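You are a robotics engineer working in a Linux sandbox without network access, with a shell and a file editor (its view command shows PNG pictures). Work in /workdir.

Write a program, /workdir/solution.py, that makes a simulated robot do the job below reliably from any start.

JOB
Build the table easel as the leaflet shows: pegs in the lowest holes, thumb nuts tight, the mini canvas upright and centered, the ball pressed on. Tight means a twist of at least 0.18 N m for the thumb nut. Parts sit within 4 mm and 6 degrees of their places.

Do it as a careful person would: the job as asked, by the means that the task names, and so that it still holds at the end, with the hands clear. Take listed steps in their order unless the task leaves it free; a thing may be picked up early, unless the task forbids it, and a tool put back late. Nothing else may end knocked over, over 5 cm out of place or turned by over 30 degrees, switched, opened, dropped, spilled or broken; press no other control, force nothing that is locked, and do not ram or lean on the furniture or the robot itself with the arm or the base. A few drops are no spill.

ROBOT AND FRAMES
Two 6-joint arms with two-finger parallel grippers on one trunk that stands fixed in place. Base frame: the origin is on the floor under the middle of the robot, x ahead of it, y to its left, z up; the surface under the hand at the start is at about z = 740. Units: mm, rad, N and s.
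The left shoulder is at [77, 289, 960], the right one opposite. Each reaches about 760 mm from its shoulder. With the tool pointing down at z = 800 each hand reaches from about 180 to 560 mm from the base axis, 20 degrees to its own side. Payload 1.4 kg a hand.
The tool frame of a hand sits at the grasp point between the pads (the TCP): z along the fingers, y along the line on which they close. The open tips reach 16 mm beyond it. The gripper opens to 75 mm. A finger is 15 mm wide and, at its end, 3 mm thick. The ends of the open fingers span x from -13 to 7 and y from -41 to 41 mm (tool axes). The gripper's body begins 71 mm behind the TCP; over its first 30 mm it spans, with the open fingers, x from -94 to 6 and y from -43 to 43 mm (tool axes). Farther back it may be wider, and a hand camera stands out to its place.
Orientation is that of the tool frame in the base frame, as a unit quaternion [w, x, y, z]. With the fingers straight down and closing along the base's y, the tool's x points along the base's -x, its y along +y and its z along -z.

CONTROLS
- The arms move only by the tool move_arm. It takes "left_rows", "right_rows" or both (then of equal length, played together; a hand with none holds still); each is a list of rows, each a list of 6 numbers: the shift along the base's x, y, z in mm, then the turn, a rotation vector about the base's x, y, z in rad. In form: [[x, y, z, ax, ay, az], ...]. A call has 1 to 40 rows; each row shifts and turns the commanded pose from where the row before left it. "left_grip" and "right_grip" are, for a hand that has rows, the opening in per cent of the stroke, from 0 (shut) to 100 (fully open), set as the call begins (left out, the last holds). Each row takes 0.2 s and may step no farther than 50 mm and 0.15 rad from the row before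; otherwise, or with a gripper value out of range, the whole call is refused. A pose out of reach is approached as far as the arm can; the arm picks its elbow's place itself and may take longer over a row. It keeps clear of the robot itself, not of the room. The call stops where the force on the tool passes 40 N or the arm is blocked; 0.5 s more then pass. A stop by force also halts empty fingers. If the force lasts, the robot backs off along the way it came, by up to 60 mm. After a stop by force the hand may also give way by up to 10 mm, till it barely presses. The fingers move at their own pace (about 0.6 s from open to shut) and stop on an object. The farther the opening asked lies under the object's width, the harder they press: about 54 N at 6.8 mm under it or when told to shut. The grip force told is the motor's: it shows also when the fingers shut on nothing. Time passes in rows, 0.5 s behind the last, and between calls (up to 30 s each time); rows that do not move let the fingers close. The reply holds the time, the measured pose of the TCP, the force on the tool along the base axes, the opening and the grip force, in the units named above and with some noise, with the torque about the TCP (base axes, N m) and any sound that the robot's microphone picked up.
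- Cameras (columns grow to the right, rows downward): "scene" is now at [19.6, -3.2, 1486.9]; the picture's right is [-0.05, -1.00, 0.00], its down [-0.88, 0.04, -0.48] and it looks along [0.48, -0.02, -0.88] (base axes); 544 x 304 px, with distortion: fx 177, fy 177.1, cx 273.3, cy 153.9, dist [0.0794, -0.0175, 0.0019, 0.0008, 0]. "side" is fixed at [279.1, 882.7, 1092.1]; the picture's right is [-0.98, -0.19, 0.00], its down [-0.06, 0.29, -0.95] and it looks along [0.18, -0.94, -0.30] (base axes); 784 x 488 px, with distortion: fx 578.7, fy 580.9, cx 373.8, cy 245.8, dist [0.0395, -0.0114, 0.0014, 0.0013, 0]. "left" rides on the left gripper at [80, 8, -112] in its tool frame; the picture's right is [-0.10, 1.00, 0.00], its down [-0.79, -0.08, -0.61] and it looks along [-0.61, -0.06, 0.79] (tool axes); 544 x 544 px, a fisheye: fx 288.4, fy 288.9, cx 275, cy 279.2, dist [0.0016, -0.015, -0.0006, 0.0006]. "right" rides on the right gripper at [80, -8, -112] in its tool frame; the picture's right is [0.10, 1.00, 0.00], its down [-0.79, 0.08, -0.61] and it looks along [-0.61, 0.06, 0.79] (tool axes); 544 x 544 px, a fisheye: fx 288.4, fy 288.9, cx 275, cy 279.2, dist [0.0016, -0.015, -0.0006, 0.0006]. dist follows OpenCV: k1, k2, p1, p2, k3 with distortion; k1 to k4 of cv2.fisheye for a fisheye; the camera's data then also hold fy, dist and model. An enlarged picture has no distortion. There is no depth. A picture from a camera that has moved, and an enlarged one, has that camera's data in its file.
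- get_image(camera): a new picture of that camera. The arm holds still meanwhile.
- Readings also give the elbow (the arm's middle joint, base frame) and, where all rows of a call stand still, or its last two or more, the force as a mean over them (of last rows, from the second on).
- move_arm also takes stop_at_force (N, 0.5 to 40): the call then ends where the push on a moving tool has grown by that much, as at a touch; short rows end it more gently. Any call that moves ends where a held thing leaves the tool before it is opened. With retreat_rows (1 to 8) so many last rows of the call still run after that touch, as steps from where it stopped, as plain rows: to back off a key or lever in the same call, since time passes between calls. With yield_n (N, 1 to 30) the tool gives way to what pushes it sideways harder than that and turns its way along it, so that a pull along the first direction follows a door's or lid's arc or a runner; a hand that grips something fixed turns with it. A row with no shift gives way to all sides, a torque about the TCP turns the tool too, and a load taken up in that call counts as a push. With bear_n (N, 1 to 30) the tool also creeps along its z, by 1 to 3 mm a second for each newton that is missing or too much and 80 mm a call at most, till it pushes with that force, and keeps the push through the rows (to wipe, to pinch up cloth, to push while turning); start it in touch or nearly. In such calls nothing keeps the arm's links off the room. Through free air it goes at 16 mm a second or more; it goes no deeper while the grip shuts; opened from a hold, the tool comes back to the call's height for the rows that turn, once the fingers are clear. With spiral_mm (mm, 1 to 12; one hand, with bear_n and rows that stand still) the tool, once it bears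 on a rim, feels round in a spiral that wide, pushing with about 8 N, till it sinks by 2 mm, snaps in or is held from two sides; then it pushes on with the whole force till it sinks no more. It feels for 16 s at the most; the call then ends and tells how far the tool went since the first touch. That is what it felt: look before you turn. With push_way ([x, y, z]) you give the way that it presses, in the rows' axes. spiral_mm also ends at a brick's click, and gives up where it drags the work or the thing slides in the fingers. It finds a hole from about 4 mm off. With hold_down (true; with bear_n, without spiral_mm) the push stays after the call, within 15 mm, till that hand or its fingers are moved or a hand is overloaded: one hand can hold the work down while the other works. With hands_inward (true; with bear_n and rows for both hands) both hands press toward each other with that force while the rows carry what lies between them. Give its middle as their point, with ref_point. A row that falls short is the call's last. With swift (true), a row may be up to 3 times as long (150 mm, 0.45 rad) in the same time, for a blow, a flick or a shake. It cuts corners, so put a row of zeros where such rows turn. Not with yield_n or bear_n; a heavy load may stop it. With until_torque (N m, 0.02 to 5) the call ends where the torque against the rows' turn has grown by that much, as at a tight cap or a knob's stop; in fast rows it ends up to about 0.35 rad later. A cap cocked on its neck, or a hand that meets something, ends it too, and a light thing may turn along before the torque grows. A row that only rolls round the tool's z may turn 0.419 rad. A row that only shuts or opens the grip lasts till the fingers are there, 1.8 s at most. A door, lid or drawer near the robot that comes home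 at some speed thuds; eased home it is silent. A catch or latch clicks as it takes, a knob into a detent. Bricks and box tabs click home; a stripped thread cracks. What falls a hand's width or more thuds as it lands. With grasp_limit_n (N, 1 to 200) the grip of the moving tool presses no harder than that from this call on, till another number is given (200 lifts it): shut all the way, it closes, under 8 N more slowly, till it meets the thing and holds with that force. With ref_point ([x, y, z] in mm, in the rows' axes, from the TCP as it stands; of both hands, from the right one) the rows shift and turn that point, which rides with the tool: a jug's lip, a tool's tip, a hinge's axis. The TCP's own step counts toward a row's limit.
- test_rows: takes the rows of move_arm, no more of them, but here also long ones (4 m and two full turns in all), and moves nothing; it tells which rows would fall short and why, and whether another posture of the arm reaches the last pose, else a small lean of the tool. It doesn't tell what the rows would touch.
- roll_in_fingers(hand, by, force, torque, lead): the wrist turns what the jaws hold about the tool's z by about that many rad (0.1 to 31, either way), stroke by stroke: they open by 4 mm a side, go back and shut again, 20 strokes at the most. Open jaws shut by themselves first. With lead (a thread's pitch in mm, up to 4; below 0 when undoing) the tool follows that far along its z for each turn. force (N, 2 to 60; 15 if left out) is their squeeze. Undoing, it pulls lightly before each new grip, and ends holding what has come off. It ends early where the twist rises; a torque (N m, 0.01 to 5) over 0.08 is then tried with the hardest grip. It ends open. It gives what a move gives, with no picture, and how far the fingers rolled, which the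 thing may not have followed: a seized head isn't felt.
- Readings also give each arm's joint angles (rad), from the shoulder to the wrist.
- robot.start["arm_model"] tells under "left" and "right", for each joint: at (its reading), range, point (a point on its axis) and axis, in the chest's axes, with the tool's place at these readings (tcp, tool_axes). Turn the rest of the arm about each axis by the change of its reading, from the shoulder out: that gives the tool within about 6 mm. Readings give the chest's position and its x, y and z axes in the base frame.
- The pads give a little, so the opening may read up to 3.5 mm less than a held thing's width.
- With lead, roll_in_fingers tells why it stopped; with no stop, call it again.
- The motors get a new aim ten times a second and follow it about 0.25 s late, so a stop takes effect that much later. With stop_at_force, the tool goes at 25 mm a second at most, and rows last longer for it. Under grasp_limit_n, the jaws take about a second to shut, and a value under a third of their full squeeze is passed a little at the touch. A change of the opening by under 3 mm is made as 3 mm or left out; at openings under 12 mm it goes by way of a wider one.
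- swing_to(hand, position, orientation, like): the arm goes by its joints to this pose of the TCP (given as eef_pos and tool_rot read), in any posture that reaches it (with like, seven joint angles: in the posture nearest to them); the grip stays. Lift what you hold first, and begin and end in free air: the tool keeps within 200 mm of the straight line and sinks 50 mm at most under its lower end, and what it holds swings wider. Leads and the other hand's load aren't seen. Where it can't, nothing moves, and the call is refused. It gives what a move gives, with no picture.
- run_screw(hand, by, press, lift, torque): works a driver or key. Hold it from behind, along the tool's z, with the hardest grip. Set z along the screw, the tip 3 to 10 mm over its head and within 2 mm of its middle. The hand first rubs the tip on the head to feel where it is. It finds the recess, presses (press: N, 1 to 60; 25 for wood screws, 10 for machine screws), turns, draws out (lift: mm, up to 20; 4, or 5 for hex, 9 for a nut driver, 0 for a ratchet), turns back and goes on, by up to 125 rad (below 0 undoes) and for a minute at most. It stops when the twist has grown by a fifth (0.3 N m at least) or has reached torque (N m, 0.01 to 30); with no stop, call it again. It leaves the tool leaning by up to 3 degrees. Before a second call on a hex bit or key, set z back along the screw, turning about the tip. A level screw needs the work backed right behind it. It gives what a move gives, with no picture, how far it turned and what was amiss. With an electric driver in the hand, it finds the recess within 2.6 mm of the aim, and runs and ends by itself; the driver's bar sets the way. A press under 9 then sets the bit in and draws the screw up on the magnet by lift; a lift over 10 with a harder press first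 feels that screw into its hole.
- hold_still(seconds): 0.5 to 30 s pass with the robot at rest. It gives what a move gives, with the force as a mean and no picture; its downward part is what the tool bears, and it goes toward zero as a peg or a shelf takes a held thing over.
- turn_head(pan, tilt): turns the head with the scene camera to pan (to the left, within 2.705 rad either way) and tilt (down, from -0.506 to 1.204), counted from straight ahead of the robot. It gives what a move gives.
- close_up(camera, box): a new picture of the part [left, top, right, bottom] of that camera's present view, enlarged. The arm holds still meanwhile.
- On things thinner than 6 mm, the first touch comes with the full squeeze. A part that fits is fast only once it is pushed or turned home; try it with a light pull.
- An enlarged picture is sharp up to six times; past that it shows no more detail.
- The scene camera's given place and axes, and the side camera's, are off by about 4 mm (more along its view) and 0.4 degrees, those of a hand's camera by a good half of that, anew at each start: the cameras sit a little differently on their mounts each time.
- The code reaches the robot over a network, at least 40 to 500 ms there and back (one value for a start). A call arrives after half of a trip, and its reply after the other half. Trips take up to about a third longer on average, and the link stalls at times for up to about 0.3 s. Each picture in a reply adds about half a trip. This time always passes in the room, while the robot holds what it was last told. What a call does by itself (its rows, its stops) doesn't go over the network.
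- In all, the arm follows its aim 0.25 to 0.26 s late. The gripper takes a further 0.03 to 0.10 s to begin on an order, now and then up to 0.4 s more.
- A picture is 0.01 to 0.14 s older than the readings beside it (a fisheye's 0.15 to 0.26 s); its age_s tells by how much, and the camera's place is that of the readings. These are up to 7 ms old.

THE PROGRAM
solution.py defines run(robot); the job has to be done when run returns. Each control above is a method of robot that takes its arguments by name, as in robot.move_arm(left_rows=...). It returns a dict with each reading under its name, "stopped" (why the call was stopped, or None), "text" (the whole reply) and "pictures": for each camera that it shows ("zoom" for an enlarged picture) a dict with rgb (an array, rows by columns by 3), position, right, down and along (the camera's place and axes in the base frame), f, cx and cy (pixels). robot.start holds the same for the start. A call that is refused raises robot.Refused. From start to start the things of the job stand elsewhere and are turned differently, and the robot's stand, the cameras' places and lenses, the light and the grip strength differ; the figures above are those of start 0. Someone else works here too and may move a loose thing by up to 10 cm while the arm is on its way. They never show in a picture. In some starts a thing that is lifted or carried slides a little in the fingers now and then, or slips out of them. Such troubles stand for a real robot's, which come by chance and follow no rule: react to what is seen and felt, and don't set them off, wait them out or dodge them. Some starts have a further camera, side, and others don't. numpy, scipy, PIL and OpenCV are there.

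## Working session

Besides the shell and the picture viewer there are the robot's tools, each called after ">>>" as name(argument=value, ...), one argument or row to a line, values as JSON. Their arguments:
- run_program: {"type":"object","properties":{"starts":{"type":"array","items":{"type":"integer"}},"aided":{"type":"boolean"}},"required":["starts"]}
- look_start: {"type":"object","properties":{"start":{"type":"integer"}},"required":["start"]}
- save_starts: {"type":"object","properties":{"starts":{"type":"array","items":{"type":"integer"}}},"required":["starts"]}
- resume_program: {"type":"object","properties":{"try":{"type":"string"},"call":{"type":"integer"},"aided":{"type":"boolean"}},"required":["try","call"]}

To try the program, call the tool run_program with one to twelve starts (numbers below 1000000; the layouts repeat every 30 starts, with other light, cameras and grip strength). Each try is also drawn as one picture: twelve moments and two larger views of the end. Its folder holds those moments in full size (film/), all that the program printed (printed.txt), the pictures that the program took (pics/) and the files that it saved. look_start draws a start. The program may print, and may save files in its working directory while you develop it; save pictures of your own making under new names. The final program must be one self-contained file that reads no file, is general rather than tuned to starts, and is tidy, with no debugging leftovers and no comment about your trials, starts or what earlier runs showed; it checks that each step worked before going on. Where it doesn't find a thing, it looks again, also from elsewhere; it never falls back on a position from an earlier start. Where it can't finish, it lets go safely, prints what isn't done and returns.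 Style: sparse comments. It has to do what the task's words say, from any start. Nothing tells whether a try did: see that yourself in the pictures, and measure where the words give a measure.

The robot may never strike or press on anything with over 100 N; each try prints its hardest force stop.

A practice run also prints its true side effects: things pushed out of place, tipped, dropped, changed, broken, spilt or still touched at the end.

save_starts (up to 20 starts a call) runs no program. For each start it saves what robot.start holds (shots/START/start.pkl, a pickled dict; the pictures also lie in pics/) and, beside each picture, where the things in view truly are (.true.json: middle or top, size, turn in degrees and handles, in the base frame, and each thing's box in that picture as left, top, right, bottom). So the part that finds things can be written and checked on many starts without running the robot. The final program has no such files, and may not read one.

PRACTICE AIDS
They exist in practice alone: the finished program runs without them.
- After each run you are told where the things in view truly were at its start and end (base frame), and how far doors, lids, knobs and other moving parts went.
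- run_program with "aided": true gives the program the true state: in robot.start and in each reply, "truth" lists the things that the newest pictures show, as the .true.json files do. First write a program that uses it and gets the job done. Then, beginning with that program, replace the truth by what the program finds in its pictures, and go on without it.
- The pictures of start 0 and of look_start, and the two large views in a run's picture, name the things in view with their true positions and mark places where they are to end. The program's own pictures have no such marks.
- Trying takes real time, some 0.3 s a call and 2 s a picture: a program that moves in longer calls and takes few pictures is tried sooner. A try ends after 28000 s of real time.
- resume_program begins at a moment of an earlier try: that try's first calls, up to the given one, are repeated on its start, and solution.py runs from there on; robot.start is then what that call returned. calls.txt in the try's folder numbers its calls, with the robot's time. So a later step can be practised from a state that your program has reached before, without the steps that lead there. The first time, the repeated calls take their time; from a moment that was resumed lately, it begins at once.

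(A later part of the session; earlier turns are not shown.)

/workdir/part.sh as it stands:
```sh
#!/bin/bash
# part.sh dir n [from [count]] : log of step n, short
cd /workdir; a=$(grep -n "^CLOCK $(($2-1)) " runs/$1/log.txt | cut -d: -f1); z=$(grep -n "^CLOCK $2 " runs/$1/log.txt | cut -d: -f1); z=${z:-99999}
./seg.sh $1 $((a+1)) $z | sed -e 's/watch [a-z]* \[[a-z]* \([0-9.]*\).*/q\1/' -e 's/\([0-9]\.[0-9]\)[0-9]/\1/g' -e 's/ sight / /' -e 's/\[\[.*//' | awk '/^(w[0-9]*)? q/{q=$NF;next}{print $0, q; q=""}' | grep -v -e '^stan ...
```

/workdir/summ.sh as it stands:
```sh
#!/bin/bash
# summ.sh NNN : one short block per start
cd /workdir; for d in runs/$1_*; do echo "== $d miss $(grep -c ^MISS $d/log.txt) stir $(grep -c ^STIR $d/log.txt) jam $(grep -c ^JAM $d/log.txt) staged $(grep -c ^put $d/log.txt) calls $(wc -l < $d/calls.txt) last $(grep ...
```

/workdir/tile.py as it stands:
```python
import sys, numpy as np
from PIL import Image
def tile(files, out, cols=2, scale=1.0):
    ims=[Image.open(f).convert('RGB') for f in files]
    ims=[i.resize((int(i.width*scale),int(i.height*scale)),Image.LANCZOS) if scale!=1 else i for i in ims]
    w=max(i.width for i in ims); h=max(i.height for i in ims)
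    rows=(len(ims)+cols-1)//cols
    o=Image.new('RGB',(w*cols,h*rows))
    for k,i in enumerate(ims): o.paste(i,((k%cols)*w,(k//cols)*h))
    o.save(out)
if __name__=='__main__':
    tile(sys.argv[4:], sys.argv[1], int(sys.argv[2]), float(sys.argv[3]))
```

>>> run_program(
  starts=[3,5,7,8,12,14,15,16,17,18,19,1],
  aided=true,
)

```text
start 3: the program ran to its end; ended at 1573 s after 781 calls; force stops 0; side effects: none; picture: runs/039_start3/film.png
truly, at the start (base frame, mm): easel base middle [486.0, 133.0, 764.0], turned -156.0 degrees; easel upright middle [363.0, 415.0, 748.0], turned 0.0 degrees; ledge peg middle [492.0, -24.0, 747.0], turned -146.0 degrees; easel upright middle [436.0, 426.0, 748.0], turned 24.0 degrees; ledge peg middle [395.0, -169.0, 747.0], turned 33.0 degrees; canvas ledge middle [410.0, -91.0, 750.0], turned 179.0 degrees; cross rail middle [527.0, -323.0, 748.0], turned 169.0 degrees; easel mast middle [302.0, 467.0, 746.0], turned 3.0 degrees; mini canvas middle [600.0, 466.0, 821.0], turned -121.0 degrees; canvas clamp middle [589.0, -83.0, 753.0], turned 146.0 degrees; thumb nut middle [445.0, -241.0, 747.0], turned -155.0 degrees; thumb nut middle [311.0, -10.0, 747.0], turned 108.0 degrees; mast ball middle [389.0, -232.0, 751.0], turned 161.0 degrees; peg holder middle [310.0, -200.0, 755.0], turned -90.0 degrees
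truly, at the end (base frame, mm): easel base middle [339.0, 47.0, 764.0], turned -180.0 degrees; easel upright middle [273.0, 58.0, 848.0], turned -1.0 degrees; ledge peg middle [274.0, 71.0, 803.0], turned 174.0 degrees; easel upright middle [404.0, 59.0, 848.0], turned -1.0 degrees; ledge peg middle [404.0, 71.0, 803.0], turned 172.0 degrees; canvas ledge middle [339.0, 78.0, 821.0], turned -180.0 degrees; cross rail middle [339.0, 46.0, 916.0], turned -180.0 degrees; easel mast middle [339.0, 50.0, 887.0], turned 0.0 degrees; mini canvas middle [338.0, 74.0, 898.0], turned 180.0 degrees; canvas clamp middle [339.0, 46.0, 976.0], turned -180.0 degrees; thumb nut middle [404.0, 44.0, 931.0], turned -174.0 degrees; thumb nut middle [273.0, 44.0, 931.0], turned -115.0 degrees; mast ball middle [339.0, 26.0, 1014.0], turned -155.0 degrees; wine charm box middle [330.0, -640.0, 753.0], turned -82.0 degrees; varnish jar middle [330.0, -740.0, 760.0], turned -90.0 degrees; brush box middle [440.0, -680.0, 751.0], turned -92.0 degrees

start 5: the program ran to its end; ended at 1950 s after 987 calls; force stops 0; side effects: none; picture: runs/039_start5/film.png
truly, at the start (base frame, mm): easel base middle [536.0, 175.0, 764.0], turned 61.0 degrees; easel upright middle [392.0, 445.0, 748.0], turned -10.0 degrees; ledge peg middle [371.0, 83.0, 747.0], turned 152.0 degrees; easel upright middle [457.0, 476.0, 748.0], turned 1.0 degrees; ledge peg middle [315.0, 114.0, 747.0], turned 146.0 degrees; canvas ledge middle [472.0, -24.0, 750.0], turned 2.0 degrees; cross rail middle [481.0, -147.0, 748.0], turned 5.0 degrees; easel mast middle [337.0, 494.0, 746.0], turned 2.0 degrees; mini canvas middle [611.0, 493.0, 821.0], turned -63.0 degrees; canvas clamp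 middle [297.0, -127.0, 753.0], turned -4.0 degrees; thumb nut middle [618.0, -210.0, 747.0], turned 117.0 degrees; thumb nut middle [480.0, -233.0, 747.0], turned -147.0 degrees; mast ball middle [620.0, -64.0, 751.0], turned -145.0 degrees; peg holder middle [360.0, -200.0, 755.0], turned -90.0 degrees
truly, at the end (base frame, mm): easel base middle [369.0, 41.0, 764.0], turned 89.0 degrees; easel upright middle [382.0, 106.0, 848.0], turned 87.0 degrees; ledge peg middle [394.0, 105.0, 803.0], turned 94.0 degrees; easel upright middle [379.0, -24.0, 848.0], turned 87.0 degrees; ledge peg middle [391.0, -24.0, 803.0], turned 79.0 degrees; canvas ledge middle [400.0, 41.0, 821.0], turned 89.0 degrees; cross rail middle [367.0, 42.0, 916.0], turned 89.0 degrees; easel mast middle [372.0, 41.0, 887.0], turned 89.0 degrees; mini canvas middle [395.0, 41.0, 898.0], turned 89.0 degrees; canvas clamp middle [368.0, 41.0, 976.0], turned 89.0 degrees; thumb nut middle [367.0, 106.0, 931.0], turned -159.0 degrees; thumb nut middle [364.0, -24.0, 931.0], turned -141.0 degrees; mast ball middle [348.0, 42.0, 1014.0], turned -47.0 degrees; wine charm box middle [380.0, -640.0, 753.0], turned -82.0 degrees; varnish jar middle [380.0, -740.0, 760.0], turned -90.0 degrees; peg holder middle [360.0, -200.0, 755.0], turned -90.0 degrees

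start 7: the program ran to its end; ended at 1898 s after 746 calls; force stops 0; side effects: none; picture: runs/039_start7/film.png
truly, at the start (base frame, mm): easel base middle [488.0, 184.0, 764.0], turned -138.0 degrees; easel upright middle [347.0, 457.0, 748.0], turned 3.0 degrees; ledge peg middle [422.0, -200.0, 747.0], turned 87.0 degrees; easel upright middle [410.0, 448.0, 748.0], turned -5.0 degrees; ledge peg middle [445.0, -118.0, 747.0], turned -41.0 degrees; canvas ledge middle [289.0, 128.0, 750.0], turned 85.0 degrees; cross rail middle [357.0, -28.0, 748.0], turned -7.0 degrees; easel mast middle [292.0, 498.0, 746.0], turned 4.0 degrees; mini canvas middle [510.0, 468.0, 821.0], turned -108.0 degrees; canvas clamp middle [522.0, -37.0, 753.0], turned -139.0 degrees; thumb nut middle [267.0, -126.0, 747.0], turned 54.0 degrees; thumb nut middle [618.0, -75.0, 747.0], turned -154.0 degrees; mast ball middle [612.0, -5.0, 751.0], turned -87.0 degrees; peg holder middle [310.0, -200.0, 755.0], turned -90.0 degrees; wine charm box middle [330.0, -640.0, 753.0], turned -82.0 degrees; canvas holder middle [510.0, 468.0, 755.0], turned -108.0 degrees
truly, at the end (base frame, mm): easel base middle [378.0, 118.0, 764.0], turned -176.0 degrees; easel upright middle [442.0, 134.0, 848.0], turned 2.0 degrees; ledge peg middle [441.0, 146.0, 803.0], turned 178.0 degrees; easel upright middle [312.0, 125.0, 848.0], turned 2.0 degrees; ledge peg middle [312.0, 138.0, 803.0], turned 177.0 degrees; canvas ledge middle [377.0, 148.0, 821.0], turned -176.0 degrees; cross rail middle [379.0, 116.0, 916.0], turned 4.0 degrees; easel mast middle [378.0, 121.0, 887.0], turned 4.0 degrees; mini canvas middle [377.0, 144.0, 898.0], turned -177.0 degrees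; canvas clamp middle [379.0, 118.0, 976.0], turned -177.0 degrees; thumb nut middle [443.0, 119.0, 931.0], turned 131.0 degrees; thumb nut middle [313.0, 111.0, 931.0], turned 178.0 degrees; mast ball middle [380.0, 97.0, 1014.0], turned -102.0 degrees; wine charm box middle [330.0, -640.0, 753.0], turned -82.0 degrees; canvas holder middle [510.0, 468.0, 755.0], turned -108.0 degrees; varnish jar middle [330.0, -740.0, 760.0], turned -90.0 degrees

start 8: the program ran to its end; ended at 376 s after 124 calls; force stops 0; side effects: none; picture: runs/039_start8/film.png
truly, at the start (base frame, mm): easel base middle [336.0, 140.0, 764.0], turned -171.0 degrees; easel upright middle [283.0, 445.0, 748.0], turned -1.0 degrees; ledge peg middle [188.0, 57.0, 747.0], turned 15.0 degrees; easel upright middle [360.0, 410.0, 748.0], turned -24.0 degrees; ledge peg middle [397.0, -271.0, 747.0], turned -88.0 degrees; canvas ledge middle [347.0, -32.0, 750.0], turned 173.0 degrees; cross rail middle [285.0, -159.0, 748.0], turned -6.0 degrees; easel mast middle [236.0, 415.0, 746.0], turned -4.0 degrees; mini canvas middle [582.0, 366.0, 821.0], turned -84.0 degrees; canvas clamp middle [517.0, -300.0, 753.0], turned 179.0 degrees; thumb nut middle [581.0, -156.0, 747.0], turned 120.0 degrees; thumb nut middle [315.0, -395.0, 747.0], turned 10.0 degrees; mast ball middle [516.0, 10.0, 751.0], turned 67.0 degrees; peg holder middle [260.0, -250.0, 755.0], turned -90.0 degrees; canvas holder middle [583.0, 366.0, 755.0], turned -84.0 degrees; leaflet middle [735.0, -76.0, 873.0], turned -94.0 degrees
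truly, at the end (base frame, mm): easel base middle [336.0, 140.0, 764.0], turned -171.0 degrees; easel upright middle [283.0, 445.0, 748.0], turned -1.0 degrees; ledge peg middle [482.0, -211.0, 747.0], turned 116.0 degrees; easel upright middle [360.0, 410.0, 748.0], turned -24.0 degrees; ledge peg middle [397.0, -271.0, 747.0], turned -88.0 degrees; canvas ledge middle [483.0, -417.0, 750.0], turned -177.0 degrees; cross rail middle [285.0, -159.0, 748.0], turned -6.0 degrees; easel mast middle [236.0, 415.0, 746.0], turned -4.0 degrees; mini canvas middle [582.0, 366.0, 821.0], turned -84.0 degrees; canvas clamp middle [517.0, -300.0, 753.0], turned 179.0 degrees; thumb nut middle [581.0, -156.0, 747.0], turned 120.0 degrees; thumb nut middle [315.0, -395.0, 747.0], turned 10.0 degrees; mast ball middle [516.0, 10.0, 751.0], turned 67.0 degrees; wine charm box middle [280.0, -690.0, 753.0], turned -82.0 degrees; peg holder middle [260.0, -250.0, 755.0], turned -90.0 degrees; brush box middle [390.0, -730.0, 751.0], turned -92.0 degrees
While standing back: the peg isn't in the fingers as it should be

start 12: the program ran to its end; ended at 1691 s after 847 calls; force stops 0; side effects: none; picture: runs/039_start12/film.png
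truly, at the start (base frame, mm): easel base middle [377.0, 220.0, 764.0], turned 46.0 degrees; easel upright middle [402.0, 545.0, 748.0], turned 0.0 degrees; ledge peg middle [547.0, -42.0, 747.0], turned -144.0 degrees; easel upright middle [335.0, 497.0, 748.0], turned -10.0 degrees; ledge peg middle [556.0, 23.0, 747.0], turned 123.0 degrees; canvas ledge middle [332.0, 21.0, 750.0], turned -8.0 degrees; cross rail middle [363.0, -66.0, 748.0], turned 3.0 degrees; easel mast middle [244.0, 558.0, 746.0], turned 5.0 degrees; mini canvas middle [591.0, 535.0, 821.0], turned -82.0 degrees; canvas clamp middle [427.0, -247.0, 753.0], turned -10.0 degrees; thumb nut middle [404.0, -172.0, 747.0], turned 134.0 degrees; thumb nut middle [276.0, -236.0, 747.0], turned 165.0 degrees; mast ball middle [564.0, 209.0, 751.0], turned 98.0 degrees; wine charm box middle [280.0, -590.0, 753.0], turned -82.0 degrees; peg holder middle [260.0, -150.0, 755.0], turned -90.0 degrees; brush box middle [390.0, -630.0, 751.0], turned -92.0 degrees
truly, at the end (base frame, mm): easel base middle [354.0, 34.0, 764.0], turned 164.0 degrees; easel upright middle [419.0, 27.0, 848.0], turned -17.0 degrees; ledge peg middle [423.0, 39.0, 803.0], turned 158.0 degrees; easel upright middle [294.0, 62.0, 848.0], turned -17.0 degrees; ledge peg middle [298.0, 74.0, 803.0], turned 160.0 degrees; canvas ledge middle [362.0, 63.0, 821.0], turned 164.0 degrees; cross rail middle [353.0, 32.0, 916.0], turned -16.0 degrees; easel mast middle [355.0, 37.0, 887.0], turned -16.0 degrees; mini canvas middle [362.0, 59.0, 898.0], turned 164.0 degrees; canvas clamp middle [354.0, 33.0, 976.0], turned 164.0 degrees; thumb nut middle [290.0, 48.0, 931.0], turned 157.0 degrees; mast ball middle [348.0,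 14.0, 1015.0], turned 70.0 degrees; wine charm box middle [280.0, -590.0, 753.0], turned -82.0 degrees; varnish jar middle [280.0, -690.0, 760.0], turned -90.0 degrees; brush box middle [390.0, -630.0, 751.0], turned -92.0 degrees; paint set middle [485.0, -635.0, 758.0], turned -87.0 degrees

start 14: the program ran to its end; ended at 1648 s after 712 calls; force stops 0; side effects: none; picture: runs/039_start14/film.png
truly, at the start (base frame, mm): easel base middle [485.0, 133.0, 764.0], turned -7.0 degrees; easel upright middle [360.0, 394.0, 748.0], turned -13.0 degrees; ledge peg middle [353.0, -443.0, 747.0], turned 66.0 degrees; easel upright middle [413.0, 347.0, 748.0], turned 1.0 degrees; ledge peg middle [377.0, -371.0, 747.0], turned -136.0 degrees; canvas ledge middle [496.0, -55.0, 750.0], turned -176.0 degrees; cross rail middle [337.0, -167.0, 748.0], turned -21.0 degrees; easel mast middle [282.0, 288.0, 746.0], turned 9.0 degrees; mini canvas middle [550.0, 408.0, 821.0], turned -115.0 degrees; canvas clamp middle [478.0, -299.0, 753.0], turned 30.0 degrees; thumb nut middle [554.0, -356.0, 747.0], turned 65.0 degrees; thumb nut middle [387.0, -301.0, 747.0], turned 143.0 degrees; mast ball middle [517.0, -177.0, 751.0], turned -44.0 degrees; peg holder middle [310.0, -300.0, 755.0], turned -90.0 degrees; canvas holder middle [551.0, 408.0, 755.0], turned -115.0 degrees
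truly, at the end (base frame, mm): easel base middle [360.0, -3.0, 764.0], turned 165.0 degrees; easel upright middle [425.0, -9.0, 848.0], turned -17.0 degrees; ledge peg middle [429.0, 3.0, 803.0], turned 160.0 degrees; easel upright middle [300.0, 25.0, 848.0], turned -17.0 degrees; ledge peg middle [304.0, 37.0, 803.0], turned 158.0 degrees; canvas ledge middle [368.0, 26.0, 821.0], turned 165.0 degrees; cross rail middle [360.0, -5.0, 916.0], turned -15.0 degrees; easel mast middle [360.0, 0.0, 887.0], turned -15.0 degrees; mini canvas middle [366.0, 23.0, 898.0], turned 164.0 degrees; canvas clamp middle [360.0, -4.0, 976.0], turned 165.0 degrees; thumb nut middle [296.0, 11.0, 931.0], turned -112.0 degrees; thumb nut middle [422.0, -23.0, 931.0], turned 111.0 degrees; mast ball middle [354.0, -23.0, 1014.0], turned -24.0 degrees; peg holder middle [310.0, -300.0, 755.0], turned -90.0 degrees; wine charm box middle [330.0, -740.0, 753.0], turned -82.0 degrees; canvas holder middle [551.0, 408.0, 755.0], turned -115.0 degrees

start 15: the program ran to its end; ended at 2630 s after 1298 calls; force stops 0; side effects: none; picture: runs/039_start15/film.png
truly, at the start (base frame, mm): easel base middle [370.0, 235.0, 764.0], turned -169.0 degrees; easel upright middle [374.0, 481.0, 748.0], turned -4.0 degrees; ledge peg middle [528.0, 34.0, 747.0], turned 144.0 degrees; easel upright middle [454.0, 516.0, 748.0], turned 14.0 degrees; ledge peg middle [544.0, -110.0, 747.0], turned -32.0 degrees; canvas ledge middle [379.0, 32.0, 750.0], turned 11.0 degrees; cross rail middle [559.0, -227.0, 748.0], turned -113.0 degrees; easel mast middle [286.0, 540.0, 746.0], turned -13.0 degrees; mini canvas middle [577.0, 428.0, 821.0], turned -109.0 degrees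; canvas clamp middle [582.0, 138.0, 753.0], turned 82.0 degrees; thumb nut middle [359.0, -73.0, 747.0], turned -97.0 degrees; thumb nut middle [242.0, -177.0, 747.0], turned 7.0 degrees; mast ball middle [325.0, -234.0, 751.0], turned 103.0 degrees; peg holder middle [310.0, -150.0, 755.0], turned -90.0 degrees; canvas holder middle [578.0, 428.0, 755.0], turned -109.0 degrees
truly, at the end (base frame, mm): easel base middle [360.0, 49.0, 764.0], turned 164.0 degrees; easel upright middle [300.0, 78.0, 848.0], turned -18.0 degrees; ledge peg middle [429.0, 53.0, 803.0], turned 156.0 degrees; easel upright middle [425.0, 42.0, 848.0], turned -17.0 degrees; ledge peg middle [305.0, 91.0, 803.0], turned 158.0 degrees; canvas ledge middle [369.0, 78.0, 821.0], turned 164.0 degrees; cross rail middle [360.0, 47.0, 916.0], turned 164.0 degrees; easel mast middle [361.0, 52.0, 887.0], turned -16.0 degrees; mini canvas middle [368.0, 74.0, 898.0], turned 164.0 degrees; canvas clamp middle [360.0, 49.0, 976.0], turned 164.0 degrees; thumb nut middle [296.0, 64.0, 931.0], turned -114.0 degrees; thumb nut middle [421.0, 28.0, 931.0], turned 44.0 degrees; mast ball middle [354.0, 29.0, 1015.0], turned 128.0 degrees; wine charm box middle [330.0, -590.0, 753.0], turned -82.0 degrees; varnish jar middle [330.0, -690.0, 760.0], turned -90.0 degrees; brush box middle [440.0, -630.0, 751.0], turned -92.0 degrees

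start 16: the program ran to its end; ended at 1643 s after 735 calls; force stops 0; side effects: none; picture: runs/039_start16/film.png
truly, at the start (base frame, mm): easel base middle [504.0, 202.0, 764.0], turned -98.0 degrees; easel upright middle [376.0, 467.0, 748.0], turned -5.0 degrees; ledge peg middle [681.0, -245.0, 747.0], turned -162.0 degrees; easel upright middle [457.0, 422.0, 748.0], turned 8.0 degrees; ledge peg middle [368.0, -107.0, 747.0], turned -74.0 degrees; canvas ledge middle [452.0, 26.0, 750.0], turned -4.0 degrees; cross rail middle [518.0, -75.0, 748.0], turned 23.0 degrees; easel mast middle [317.0, 487.0, 746.0], turned 2.0 degrees; mini canvas middle [685.0, 443.0, 821.0], turned -89.0 degrees; canvas clamp middle [664.0, -65.0, 753.0], turned -167.0 degrees; thumb nut middle [422.0, -313.0, 747.0], turned -100.0 degrees; thumb nut middle [645.0, 136.0, 747.0], turned 107.0 degrees; mast ball middle [449.0, -218.0, 751.0], turned -66.0 degrees; wine charm box middle [380.0, -640.0, 753.0], turned -82.0 degrees; peg holder middle [360.0, -200.0, 755.0], turned -90.0 degrees; varnish jar middle [380.0, -740.0, 760.0], turned -90.0 degrees
truly, at the end (base frame, mm): easel base middle [408.0, 3.0, 764.0], turned 163.0 degrees; easel upright middle [349.0, 32.0, 848.0], turned -18.0 degrees; ledge peg middle [353.0, 44.0, 803.0], turned 154.0 degrees; easel upright middle [473.0, -5.0, 848.0], turned -18.0 degrees; ledge peg middle [477.0, 7.0, 803.0], turned 158.0 degrees; canvas ledge middle [417.0, 32.0, 821.0], turned 163.0 degrees; cross rail middle [408.0, 1.0, 916.0], turned -17.0 degrees; easel mast middle [409.0, 5.0, 887.0], turned -17.0 degrees; mini canvas middle [415.0, 28.0, 898.0], turned 163.0 degrees; canvas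 clamp middle [408.0, 1.0, 976.0], turned 163.0 degrees; thumb nut middle [469.0, -19.0, 931.0], turned -133.0 degrees; thumb nut middle [345.0, 18.0, 931.0], turned 91.0 degrees; mast ball middle [403.0, -18.0, 1014.0], turned -12.0 degrees; wine charm box middle [380.0, -640.0, 753.0], turned -82.0 degrees; varnish jar middle [380.0, -740.0, 760.0], turned -90.0 degrees; peg holder middle [360.0, -200.0, 755.0], turned -90.0 degrees

start 17: the program ran to its end; ended at 575 s after 279 calls; force stops 0; side effects: none; picture: runs/039_start17/film.png
truly, at the start (base frame, mm): easel base middle [442.0, 79.0, 764.0], turned 174.0 degrees; easel upright middle [370.0, 305.0, 748.0], turned 3.0 degrees; ledge peg middle [334.0, -237.0, 747.0], turned 32.0 degrees; easel upright middle [489.0, 337.0, 748.0], turned -6.0 degrees; ledge peg middle [265.0, -238.0, 747.0], turned -79.0 degrees; canvas ledge middle [424.0, -141.0, 750.0], turned 3.0 degrees; cross rail middle [504.0, -233.0, 748.0], turned -5.0 degrees; easel mast middle [280.0, 235.0, 746.0], turned -7.0 degrees; mini canvas middle [597.0, 306.0, 821.0], turned -87.0 degrees; canvas clamp middle [526.0, -423.0, 753.0], turned -173.0 degrees; thumb nut middle [591.0, -104.0, 747.0], turned -102.0 degrees; thumb nut middle [417.0, -54.0, 747.0], turned 104.0 degrees; mast ball middle [289.0, -33.0, 751.0], turned -128.0 degrees; peg holder middle [310.0, -350.0, 755.0], turned -90.0 degrees
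truly, at the end (base frame, mm): easel base middle [342.0, 0.0, 764.0], turned 180.0 degrees; easel upright middle [407.0, 10.0, 848.0], turned 0.0 degrees; ledge peg middle [407.0, 23.0, 803.0], turned 171.0 degrees; easel upright middle [277.0, 11.0, 848.0], turned 0.0 degrees; ledge peg middle [388.0, -349.0, 759.0], turned -168.0 degrees; canvas ledge middle [424.0, -141.0, 750.0], turned 3.0 degrees; cross rail middle [504.0, -233.0, 748.0], turned -5.0 degrees; easel mast middle [280.0, 235.0, 746.0], turned -7.0 degrees; mini canvas middle [597.0, 306.0, 821.0], turned -87.0 degrees; canvas clamp middle [526.0, -423.0, 753.0], turned -173.0 degrees; thumb nut middle [591.0, -104.0, 747.0], turned -102.0 degrees; thumb nut middle [336.0, 551.0, 747.0], turned 73.0 degrees; mast ball middle [475.0, 521.0, 751.0], turned 44.0 degrees; peg holder middle [310.0, -350.0, 755.0], turned -90.0 degrees; wine charm box middle [330.0, -790.0, 753.0], turned -82.0 degrees

start 18: the program ran to its end; ended at 1793 s after 775 calls; force stops 0; side effects: none; picture: runs/039_start18/film.png
truly, at the start (base frame, mm): easel base middle [452.0, 204.0, 764.0], turned 26.0 degrees; easel upright middle [323.0, 496.0, 748.0], turned 6.0 degrees; ledge peg middle [537.0, -128.0, 747.0], turned 5.0 degrees; easel upright middle [427.0, 488.0, 748.0], turned -6.0 degrees; ledge peg middle [247.0, 133.0, 747.0], turned 156.0 degrees; canvas ledge middle [372.0, -12.0, 750.0], turned 1.0 degrees; cross rail middle [363.0, -102.0, 748.0], turned 16.0 degrees; easel mast middle [233.0, 516.0, 746.0], turned -14.0 degrees; mini canvas middle [586.0, 461.0, 821.0], turned -82.0 degrees; canvas clamp middle [340.0, -278.0, 753.0], turned -67.0 degrees; thumb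 nut middle [243.0, 53.0, 747.0], turned -99.0 degrees; thumb nut middle [490.0, -217.0, 747.0], turned -91.0 degrees; mast ball middle [326.0, -175.0, 751.0], turned 82.0 degrees; peg holder middle [260.0, -200.0, 755.0], turned -90.0 degrees; canvas holder middle [587.0, 461.0, 755.0], turned -82.0 degrees
truly, at the end (base frame, mm): easel base middle [374.0, -7.0, 764.0], turned 74.0 degrees; easel upright middle [367.0, -73.0, 848.0], turned 72.0 degrees; ledge peg middle [378.0, -76.0, 803.0], turned 69.0 degrees; easel upright middle [403.0, 52.0, 848.0], turned 72.0 degrees; ledge peg middle [415.0, 48.0, 803.0], turned 68.0 degrees; canvas ledge middle [403.0, -16.0, 821.0], turned 74.0 degrees; cross rail middle [372.0, -7.0, 916.0], turned 74.0 degrees; easel mast middle [377.0, -8.0, 887.0], turned 74.0 degrees; mini canvas middle [399.0, -15.0, 898.0], turned 74.0 degrees; canvas clamp middle [373.0, -7.0, 976.0], turned 74.0 degrees; thumb nut middle [389.0, 57.0, 931.0], turned 38.0 degrees; thumb nut middle [353.0, -69.0, 931.0], turned -46.0 degrees; mast ball middle [354.0, -2.0, 1015.0], turned 2.0 degrees; wine charm box middle [280.0, -640.0, 753.0], turned -82.0 degrees; brush box middle [390.0, -680.0, 751.0], turned -92.0 degrees; varnish jar middle [280.0, -740.0, 760.0], turned -90.0 degrees

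start 19: the program ran to its end; ended at 1845 s after 903 calls; force stops 0; side effects: none; picture: runs/039_start19/film.png
truly, at the start (base frame, mm): easel base middle [454.0, 150.0, 764.0], turned -3.0 degrees; easel upright middle [367.0, 386.0, 748.0], turned 5.0 degrees; ledge peg middle [310.0, 7.0, 747.0], turned -16.0 degrees; easel upright middle [412.0, 395.0, 748.0], turned -2.0 degrees; ledge peg middle [414.0, -367.0, 747.0], turned -104.0 degrees; canvas ledge middle [516.0, -19.0, 750.0], turned 7.0 degrees; cross rail middle [389.0, -139.0, 748.0], turned -3.0 degrees; easel mast middle [296.0, 443.0, 746.0], turned -3.0 degrees; mini canvas middle [534.0, 419.0, 821.0], turned -121.0 degrees; canvas clamp middle [420.0, -301.0, 753.0], turned 165.0 degrees; thumb nut middle [338.0, -47.0, 747.0], turned 156.0 degrees; thumb nut middle [506.0, -241.0, 747.0], turned -18.0 degrees; mast ball middle [278.0, -60.0, 751.0], turned -42.0 degrees; peg holder middle [310.0, -250.0, 755.0], turned -90.0 degrees; canvas holder middle [534.0, 418.0, 755.0], turned -121.0 degrees
truly, at the end (base frame, mm): easel base middle [336.0, 128.0, 764.0], turned 180.0 degrees; easel upright middle [401.0, 138.0, 848.0], turned -2.0 degrees; ledge peg middle [401.0, 150.0, 803.0], turned 174.0 degrees; easel upright middle [271.0, 139.0, 848.0], turned -2.0 degrees; ledge peg middle [271.0, 151.0, 803.0], turned -177.0 degrees; canvas ledge middle [337.0, 157.0, 821.0], turned 180.0 degrees; cross rail middle [336.0, 125.0, 916.0], turned 0.0 degrees; easel mast middle [336.0, 130.0, 887.0], turned 0.0 degrees; mini canvas middle [337.0, 152.0, 898.0], turned 179.0 degrees; canvas clamp middle [336.0, 125.0, 976.0], turned 179.0 degrees; thumb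 nut middle [401.0, 122.0, 930.0], turned 116.0 degrees; thumb nut middle [271.0, 123.0, 930.0], turned -83.0 degrees; mast ball middle [335.0, 104.0, 1014.0], turned 76.0 degrees; wine charm box middle [330.0, -690.0, 753.0], turned -82.0 degrees; peg holder middle [310.0, -250.0, 755.0], turned -90.0 degrees; canvas holder middle [534.0, 418.0, 755.0], turned -121.0 degrees

start 1: the program ran to its end; ended at 1763 s after 757 calls; force stops 0; side effects: none; picture: runs/039_start1/film.png
truly, at the start (base frame, mm): easel base middle [551.0, 133.0, 764.0], turned 5.0 degrees; easel upright middle [566.0, 399.0, 748.0], turned -11.0 degrees; ledge peg middle [392.0, -389.0, 747.0], turned -2.0 degrees; easel upright middle [451.0, 337.0, 748.0], turned 12.0 degrees; ledge peg middle [378.0, 53.0, 747.0], turned -51.0 degrees; canvas ledge middle [574.0, -83.0, 750.0], turned 20.0 degrees; cross rail middle [549.0, -243.0, 748.0], turned 17.0 degrees; easel mast middle [378.0, 291.0, 746.0], turned 0.0 degrees; mini canvas middle [738.0, 366.0, 821.0], turned -99.0 degrees; canvas clamp middle [723.0, 56.0, 753.0], turned -112.0 degrees; thumb nut middle [494.0, -326.0, 747.0], turned -168.0 degrees; thumb nut middle [420.0, -159.0, 747.0], turned 130.0 degrees; mast ball middle [729.0, -206.0, 751.0], turned -16.0 degrees; peg holder middle [410.0, -300.0, 755.0], turned -90.0 degrees
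truly, at the end (base frame, mm): easel base middle [420.0, -96.0, 764.0], turned 89.0 degrees; easel upright middle [431.0, -161.0, 848.0], turned 89.0 degrees; ledge peg middle [442.0, -161.0, 803.0], turned 94.0 degrees; easel upright middle [432.0, -32.0, 848.0], turned 88.0 degrees; ledge peg middle [445.0, -32.0, 803.0], turned 66.0 degrees; canvas ledge middle [450.0, -97.0, 821.0], turned 89.0 degrees; cross rail middle [419.0, -96.0, 916.0], turned 89.0 degrees; easel mast middle [423.0, -96.0, 887.0], turned 89.0 degrees; mini canvas middle [446.0, -96.0, 898.0], turned 89.0 degrees; canvas clamp middle [420.0, -96.0, 976.0], turned 89.0 degrees; thumb nut middle [416.0, -161.0, 931.0], turned -81.0 degrees; thumb nut middle [418.0, -31.0, 931.0], turned 24.0 degrees; mast ball middle [399.0, -96.0, 1015.0], turned 45.0 degrees; peg holder middle [410.0, -300.0, 755.0], turned -90.0 degrees; wine charm box middle [430.0, -740.0, 753.0], turned -82.0 degrees
```

```bash
cd /workdir; ./summ.sh 039 6
```

```text
== runs/039_start1 miss 0 stir 0 jam 3 staged 5 calls 757 last 15 ball 1227 127
106:   # 55 move_arm stopped in row 4 (right hand): the held thing left the tool; the commanded pose is now th
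107:TROUBLE the right arm was stopped: stopped in row 4 (right hand): the held thing left the tool; the comman
710:DONE 1227 127
VERDICT upright[0,-1,0] upright[-1,1,0] peg[0,-1,0] peg[-1,-2,0] ledge[0,0,-1] rail[0,1,1] nut[0,0,1] nut[0,0,1] mast[0,2,0] canvas[0,3,-1] clamp[0,2,-1] ball[0,3,-1]
== runs/039_start12 miss 5 stir 5 jam 2 staged 4 calls 847 last 15 ball 1342 136
105:   # 53 move_arm heard: thud stopped in row 34 (right hand): the held thing left the tool; the commanded p
106:TROUBLE the right arm was stopped: stopped in row 34 (right hand): the held thing left the tool; the comma
132:TROUBLE the rail isn't where it was 
425:TROUBLE the rail doesn't go in 
832:DONE 1342 136
VERDICT upright[1,0,0] upright[0,1,0] peg[0,-2,0] peg[0,-1,0] ledge[0,0,-1] rail[0,2,1] nut[1,0,1] nut[0,1,1] mast[0,2,0] canvas[-1,3,-1] clamp[0,3,-1] ball[0,3,-1]
== runs/039_start14 miss 1 stir 2 jam 0 staged 3 calls 712 last 15 ball 1172 114
286:TROUBLE the rail isn't where it was 
692:DONE 1172 114
VERDICT upright[1,1,0] upright[0,0,0] peg[0,-2,0] peg[-1,-2,-1] ledge[0,0,-1] rail[-1,1,1] nut[0,0,1] nut[0,0,1] mast[1,2,0] canvas[1,2,-1] clamp[0,3,-1] ball[1,3,-2]
== runs/039_start15 miss 24 stir 26 jam 1 staged 10 calls 1298 last 15 ball 1844 170
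390:TROUBLE the rail doesn't go in 
504:TROUBLE the rail doesn't go in 
600:TROUBLE the rail doesn't go in 
711:TROUBLE the rail doesn't go in 
1187:DONE 1844 170
VERDICT upright[1,0,0] upright[1,0,0] peg[0,-1,0] peg[-1,-3,-1] ledge[-1,0,-1] rail[-1,1,1] nut[1,0,1] nut[1,0,1] mast[0,2,0] canvas[-1,3,-1] clamp[0,2,-1] ball[0,3,-1]
== runs/039_start16 miss 1 stir 2 jam 1 staged 4 calls 735 last 15 ball 1212 112
679:DONE 1212 112
VERDICT upright[1,0,0] upright[0,1,0] peg[0,-2,-1] peg[0,-1,0] ledge[0,0,-1] rail[-1,1,1] nut[0,0,1] nut[0,1,1] mast[0,2,0] canvas[1,3,-1] clamp[-1,4,-1] ball[-1,4,-2]
== runs/039_start17 miss 0 stir 1 jam 0 staged 4 calls 279 last 2 peg 366 44
224:TROUBLE the peg isn't in the fingers as it should be 
247:TROUBLE no grip gets the peg to its place 
262:TROUBLE no grip gets the peg to its place 
277:TROUBLE no grip gets the peg to its place 
292:TROUBLE no grip gets the peg to its place 
307:TROUBLE no grip gets the peg to its place 
VERDICT upright[0,2,0] upright[0,1,0] peg[0,-1,0] peg[-130,-1,0] ledge[-82,181,-41] rail[-162,258,-124] nut[-184,131,-163] nut[-314,131,-163] mast[62,-202,-179] canvas[-255,-260,-126] clamp[-184,457,-148] ball[-133,-485,-355]
== runs/039_start18 miss 1 stir 2 jam 6 staged 4 calls 775 last 15 ball 1278 128
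532:   # 557 move_arm stopped in row 19 (left hand): the held thing left the tool; the commanded pose is now t
533:TROUBLE the left arm was stopped: stopped in row 19 (left hand): the held thing left the tool; the command
737:DONE 1278 128
VERDICT upright[0,0,0] upright[0,0,0] peg[0,-1,0] peg[-1,-2,-1] ledge[-1,0,-1] rail[-1,1,1] nut[0,0,1] nut[1,0,1] mast[0,2,0] canvas[-1,3,-1] clamp[0,3,-1] ball[-1,3,-1]
== runs/039_start19 miss 8 stir 10 jam 2 staged 5 calls 903 last 15 ball 1406 138
427:TROUBLE the nut doesn't go in 
834:DONE 1406 138
VERDICT upright[0,2,0] upright[0,1,0] peg[0,0,0] peg[0,-1,0] ledge[-1,1,-1] rail[0,3,1] nut[0,3,0] nut[0,2,0] mast[0,3,0] canvas[-1,5,-1] clamp[0,5,-1] ball[1,6,-1]
== runs/039_start3 miss 6 stir 7 jam 0 staged 3 calls 781 last 15 ball 1235 125
739:DONE 1235 125
VERDICT upright[0,0,0] upright[1,1,0] peg[0,-2,-1] peg[0,-2,-1] ledge[0,-1,-1] rail[0,1,1] nut[0,0,1] nut[1,0,1] mast[0,2,0] canvas[1,2,-1] clamp[0,3,-1] ball[0,3,-2]
== runs/039_start5 miss 8 stir 9 jam 8 staged 5 calls 987 last 15 ball 1447 152
443:TROUBLE the rail doesn't go in 
565:TROUBLE the nut isn't where it was 
813:RESEAT canvas right 1.5973556123550163 False
944:DONE 1447 152
VERDICT upright[0,0,0] upright[0,0,0] peg[0,-1,0] peg[-1,-2,0] ledge[1,-1,-1] rail[1,2,1] nut[0,1,1] nut[0,0,1] mast[0,2,0] canvas[0,3,-1] clamp[0,3,-1] ball[1,3,-2]
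== runs/039_start7 miss 0 stir 2 jam 4 staged 5 calls 746 last 15 ball 1299 118
124:TROUBLE the upright lies the other way round 
717:DONE 1299 118
VERDICT upright[0,0,0] upright[0,0,0] peg[0,-2,0] peg[-1,-3,-1] ledge[-1,0,-1] rail[-1,2,1] nut[0,0,1] nut[0,-1,1] mast[0,2,0] canvas[-1,3,-1] clamp[-1,2,-1] ball[-1,3,-2]
== runs/039_start8 miss 0 stir 0 jam 0 staged 1 calls 124 last -2 parts 99 15
103:TROUBLE the peg isn't where it was 
130:TROUBLE the peg isn't in the fingers as it should be 
136:TROUBLE the peg isn't in the fingers as it should be 
142:TROUBLE the peg isn't in the fingers as it should be 
148:TROUBLE the peg isn't in the fingers as it should be 
154:TROUBLE the peg isn't in the fingers as it should be 
VERDICT upright[-1,-230,-142] upright[-131,-230,-142] peg[-24,395,13] peg[-154,395,13] ledge[-58,607,34] rail[97,312,-115] nut[-131,355,-123] nut[-261,355,-123] mast[56,-254,-188] canvas[-278,-140,-105] clamp[-110,497,-141] ball[-157,182,-237]
```

```bash
cd /workdir && ./part.sh 039_start15 5 1 48; echo; ./part.sh 039_start12 5 1 30; cat seg.sh
```

```text
DIRECT rail right 0.9  
look rail 0.9 [1.5] [-0.1 2.7 0. 0. 0. 0.0] [ 0.0 -0.0 0.9 -0.0 0.1 -0.0] 
look rail 0.9 [1.4] [-0.0 -0.0 0. 0. 0. -0.0] [-0.1 -0.0 -0.5 -0.0 0.0 0. ] 
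at grip [-0.1 -0.1 0.7 -0.2 -0.3 -0.2] None [-4.1 -0.9 1.1] 
shut 28.1 29 [-0.3 0.0 1.3] 
hold rail 0.9 [-0.0 -0.0 -0.8 -0.1 -0.0 0.1] 28.1 
line up [0.] 
hold rail 0.8 [ 0.0 -0.0 -0.1 0.1 0.0 0.1] 28.1 
 watch rail 0.9 [rail 0.9 base 0.9 upright 0.8 upright 0.8 peg 0.0 peg 0.0 ledge 0.9]  
w28 [ 1.7 -3.8 47.8 1.6 0.6 0.1] at 27.59999999999994 [-0.2 -0.3 -0.8] 
SAVED 5h call 335 
 watch rail 0.8 [rail 0.8 base 0.9 upright 0.8 upright 0.9 peg 0.0 peg 0.2 ledge 0.9]  
w29 [-0.2 3.7 32.7 -1.4 0.0 0.6] at 27.59999999999994 [0.4 0.5 0.7] 
 watch rail 0.9 [rail 0.9 base 0.8 upright 0.9 upright 0.9 peg 0.0 peg 0.1 ledge 0.9]  
w30 [ 0.4 -0.5 29.2 0.4 0.3 0.1] at 27.59999999999994 [-0.8 -2.1 -0.9] 
 watch rail 0.8 [rail 0.8 base 0.8 upright 0.9 upright 0.9 peg 0.0 peg 0.3 ledge 0.9]  
w31 [-0.2 0.6 21.9 0.5 0.2 -0.3] at 27.59999999999994 [3.1 3.4 0.9] 
 watch rail 0.9 [rail 0.9 base 0.9 upright 0.9 upright 0.8 peg 0.0 peg 0.2 ledge 0.9]  
w32 [-0.2 -0.3 32.9 0.0 0.1 0.4] at 27.59999999999994 [0.3 1.5 0.8] 
 watch rail 0.9 [rail 0.9 base 0.8 upright 0.9 upright 0.8 peg 0.0 peg 0.1 ledge 0.9]  
w33 [-1.1 -0.2 29.7 -0.3 1.7 -0.1] at 27.59999999999994 [0.9 0.5 8. ] 
STIR 
 watch rail 0.9 [rail 0.9 base 0.8 upright 0.9 upright 0.8 peg 0.0 peg 0.5 ledge 0.9]  
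w34 [-0.2 -0.5 30.1 -1.0 3.3 -0.1] at 27.59999999999994 [0.4 1. 8.5] 
MISS 
 watch rail 0.9 [rail 0.9 base 0.9 upright 0.8 upright 0.8 peg 0.0 peg 0.0 ledge 0.9]  
w35 [-4.3 -5.4 34.1 0.5 -1.5 -0.9 ] at 27.59999999999994 [ 0. -0.2 0.3] 
 watch rail 0.9 [rail 0.9 base 0.9 upright 0.8 upright 0.9 peg 0.0 peg 0.0 ledge 0.9]  
w36 [ 0.6 -0.0 28.9 0.5 -0.2 0.1] at 27.59999999999994 [2.1 1.8 0.1] 
 watch rail 0.9 [rail 0.9 base 0.9 upright 0.8 upright 0.9 peg 0.0 peg 0.0 ledge 0.9]  
w37 [ 0.1 -0.2 23.0 -0.4 -0. 0.1] at 27.59999999999994 [1.2 2.9 0.2] 
 watch rail 0.9 [rail 0.9 base 0.9 upright 0.9 upright 0.8 peg 0.0 peg 0.0 ledge 0.9]  
w38 [ 1.1 -1.2 32.3 0.1 0.0 0.4] at 27.59999999999994 [-2.7 -2. -1.9] 
 watch rail 0.8 [rail 0.9 base 0.9 upright 0.9 upright 0.8 peg 0.0 peg 0.0 ledge 0.9]  
w39 [ 0.1 0.1 29.9 0.2 0.0 -0.0] at 27.59999999999994 [1.6 2.4 0.1] 
 watch rail 0.9 [rail 0.9 base 0.9 upright 0.9 upright 0.8 peg 0.0 peg 0.2 ledge 0.9]  
w40 [-0.2 1.2 29.8 -1.4 1.9 -0.4] at 27.59999999999994 [2.5 3.3 7.3] 
STIR 
 watch rail 0.8 [rail 0.9 base 0.9 upright 0.9 upright 0.8 peg 0.0 peg 0.0 ledge 0.9]  
w41 [ 0.3 0.8 30.1 -0.7 1.9 -0.6] at 27.59999999999994 [0.4 0.6 8.8] 
MISS 
 watch rail 0.8 [rail 0.8 base 0.9 upright 0.9 upright 0.9 peg 0.0 peg 0.0 ledge 0.9]  
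w42 [-4.1 -2.5 31.3 0.8 -1.5 0.6] at 27.59999999999994 [2.7 3.2 1.1] 
 watch rail 0.9 [rail 0.9 base 0.9 upright 0.9 upright 0.9 peg 0.0 peg 0.0 ledge 0.9]  
w43 [-0.6 -0.2 30.2 -0.1 -0.3 0.3] at 27.59999999999994 [2.8 1.8 1.7] 
 watch rail 0.9 [rail 0.9 base 0.9 upright 0.9 upright 0.9 peg 0.0 peg 0.0 ledge 0.9]  
w44 [-0.4 -0.5 27.4 0.0 -0.6 0.3] at 27.59999999999994 [0.9 1.4 2.8] 
STIR 

DIRECT rail right 1.4  
look rail 0.9 [1.4] [-0.6 0.1 0. 0. 0. -0.1 ] [-0.0 0.0 -0.3 -0. 0.0 -0. ] 
look rail 0.9 [1.5] [-0.0 0.0 0. 0. 0. -0.0] [-0.0 -0.0 0.0 -0.0 0.0 -0. ] 
at grip [ 1. -0.3 1.0 -0.0 -0.2 0.2] None [-0.3 0.0 1.3] 
shut 27.9 29 [-0.8 -0.3 1.2] 
hold rail 0.9 [-0.6 -0.1 -0.2 -0.1 0.1 -0.0] 27.9 
line up [0.2] 
hold rail 0.9 [ 0.0 -0.0 0.3 0.7 0.4 -0.1] 27.9 
 watch rail 0.9 [rail 0.9 base 0.9 upright 0.8 upright 0.8 peg 0.0 peg 0.0 ledge 0.9]  
w30 [-0.4 -1.4 46.6 2.1 0.2 -0.4] at 27.59999999999994 [-2. -1.7 -1.1] 
SAVED 5h call 315 
 watch rail 0.9 [rail 0.9 base 0.9 upright 0.9 upright 0.9 peg 0.0 peg 0.0 ledge 0.9]  
w31 [-0.3 -0.7 33.3 -0.7 0.1 -0.0] at 27.59999999999994 [-0.4 0.6 0.5] 
 watch rail 0.9 [rail 0.9 base 0.9 upright 0.8 upright 0.9 peg 0.0 peg 0.0 ledge 0.9]  
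w32 [-0.1 0.4 29.2 0.3 0.3 0.3] at 27.59999999999994 [3.1 1.9 0.6] 
 watch rail 0.9 [rail 0.9 base 0.9 upright 0.9 upright 0.9 peg 0.0 peg 0.0 ledge 0.9]  
w33 [ 0.2 0.5 28.9 -0.4 -2.0 0.3] at 27.59999999999994 [4.1 3. 5.3] 
STIR 
 watch rail 0.9 [rail 0.9 base 0.9 upright 0.9 upright 0.9 peg 0.0 peg 0.0 ledge 0.9]  
w34 [ 2.1 -0.0 29.0 -0.6 -2.8 0.7] at 27.59999999999994 [3.3 1. 4.8] 
MISS 
 watch rail 0.9 [rail 0.9 base 0.9 upright 0.9 upright 0.9 peg 0.0 peg 0.0 ledge 0.9]  
w35 [ 3.5 0.2 28.8 0.5 1.2 -0.3] at 27.59999999999994 [-0.4 -0.4 -1. ] 
 watch rail 0.9 [rail 0.9 base 0.9 upright 0.9 upright 0.9 peg 0.0 peg 0.0 ledge 0.9]  
w36 [ 0.2 -1.7 30.9 -0.3 0.1 -0.1] at 27.59999999999994 [-2.7 -2.5 -2.3] 
 watch rail 0.9 [rail 0.9 base 0.9 upright 0.9 upright 0.9 peg 0.0 peg 0.0 ledge 0.9]  
w37 [ 0.3 -1.3 30.5 -0.2 0.1 -0.2] at 27.59999999999994 [0.6 0.2 0.9] 
 watch rail 0.9 [rail 0.9 base 0.9 upright 0.9 upright 0.9 peg 0.0 peg 0.0 ledge 0.9]  
w38 [ 0.2 0.6 28.7 0.1 -1.8 0.1] at 27.59999999999994 [-2.5 -2.5 3.1] 
STIR 
#!/bin/bash
# seg.sh dir from to : filtered log lines
cd /workdir; sed -n "$2,$3p" runs/$1/log.txt | grep -v -e '^   try' -e '^found' -e '^confirm' -e '^eye' -e 'move_arm stops so far: [0-9]*, the hardest at [0-9]* N$' ${4:+-e '^   watch'} | sed -e "s/\[array.*//" -e "s/[(),']//g" -e 's/np.float64//' -e 's/  */ /g' | awk '/shown/{s=$2;next}{print (s? "w" s:"") $0; s=""}' | cut -c1-170
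```

```bash
cd /workdir && python tile.py tmp/a.png 1 1.0 runs/039_start15/w033.jpg runs/039_start12/w033.jpg
```

```text
(no output)
```

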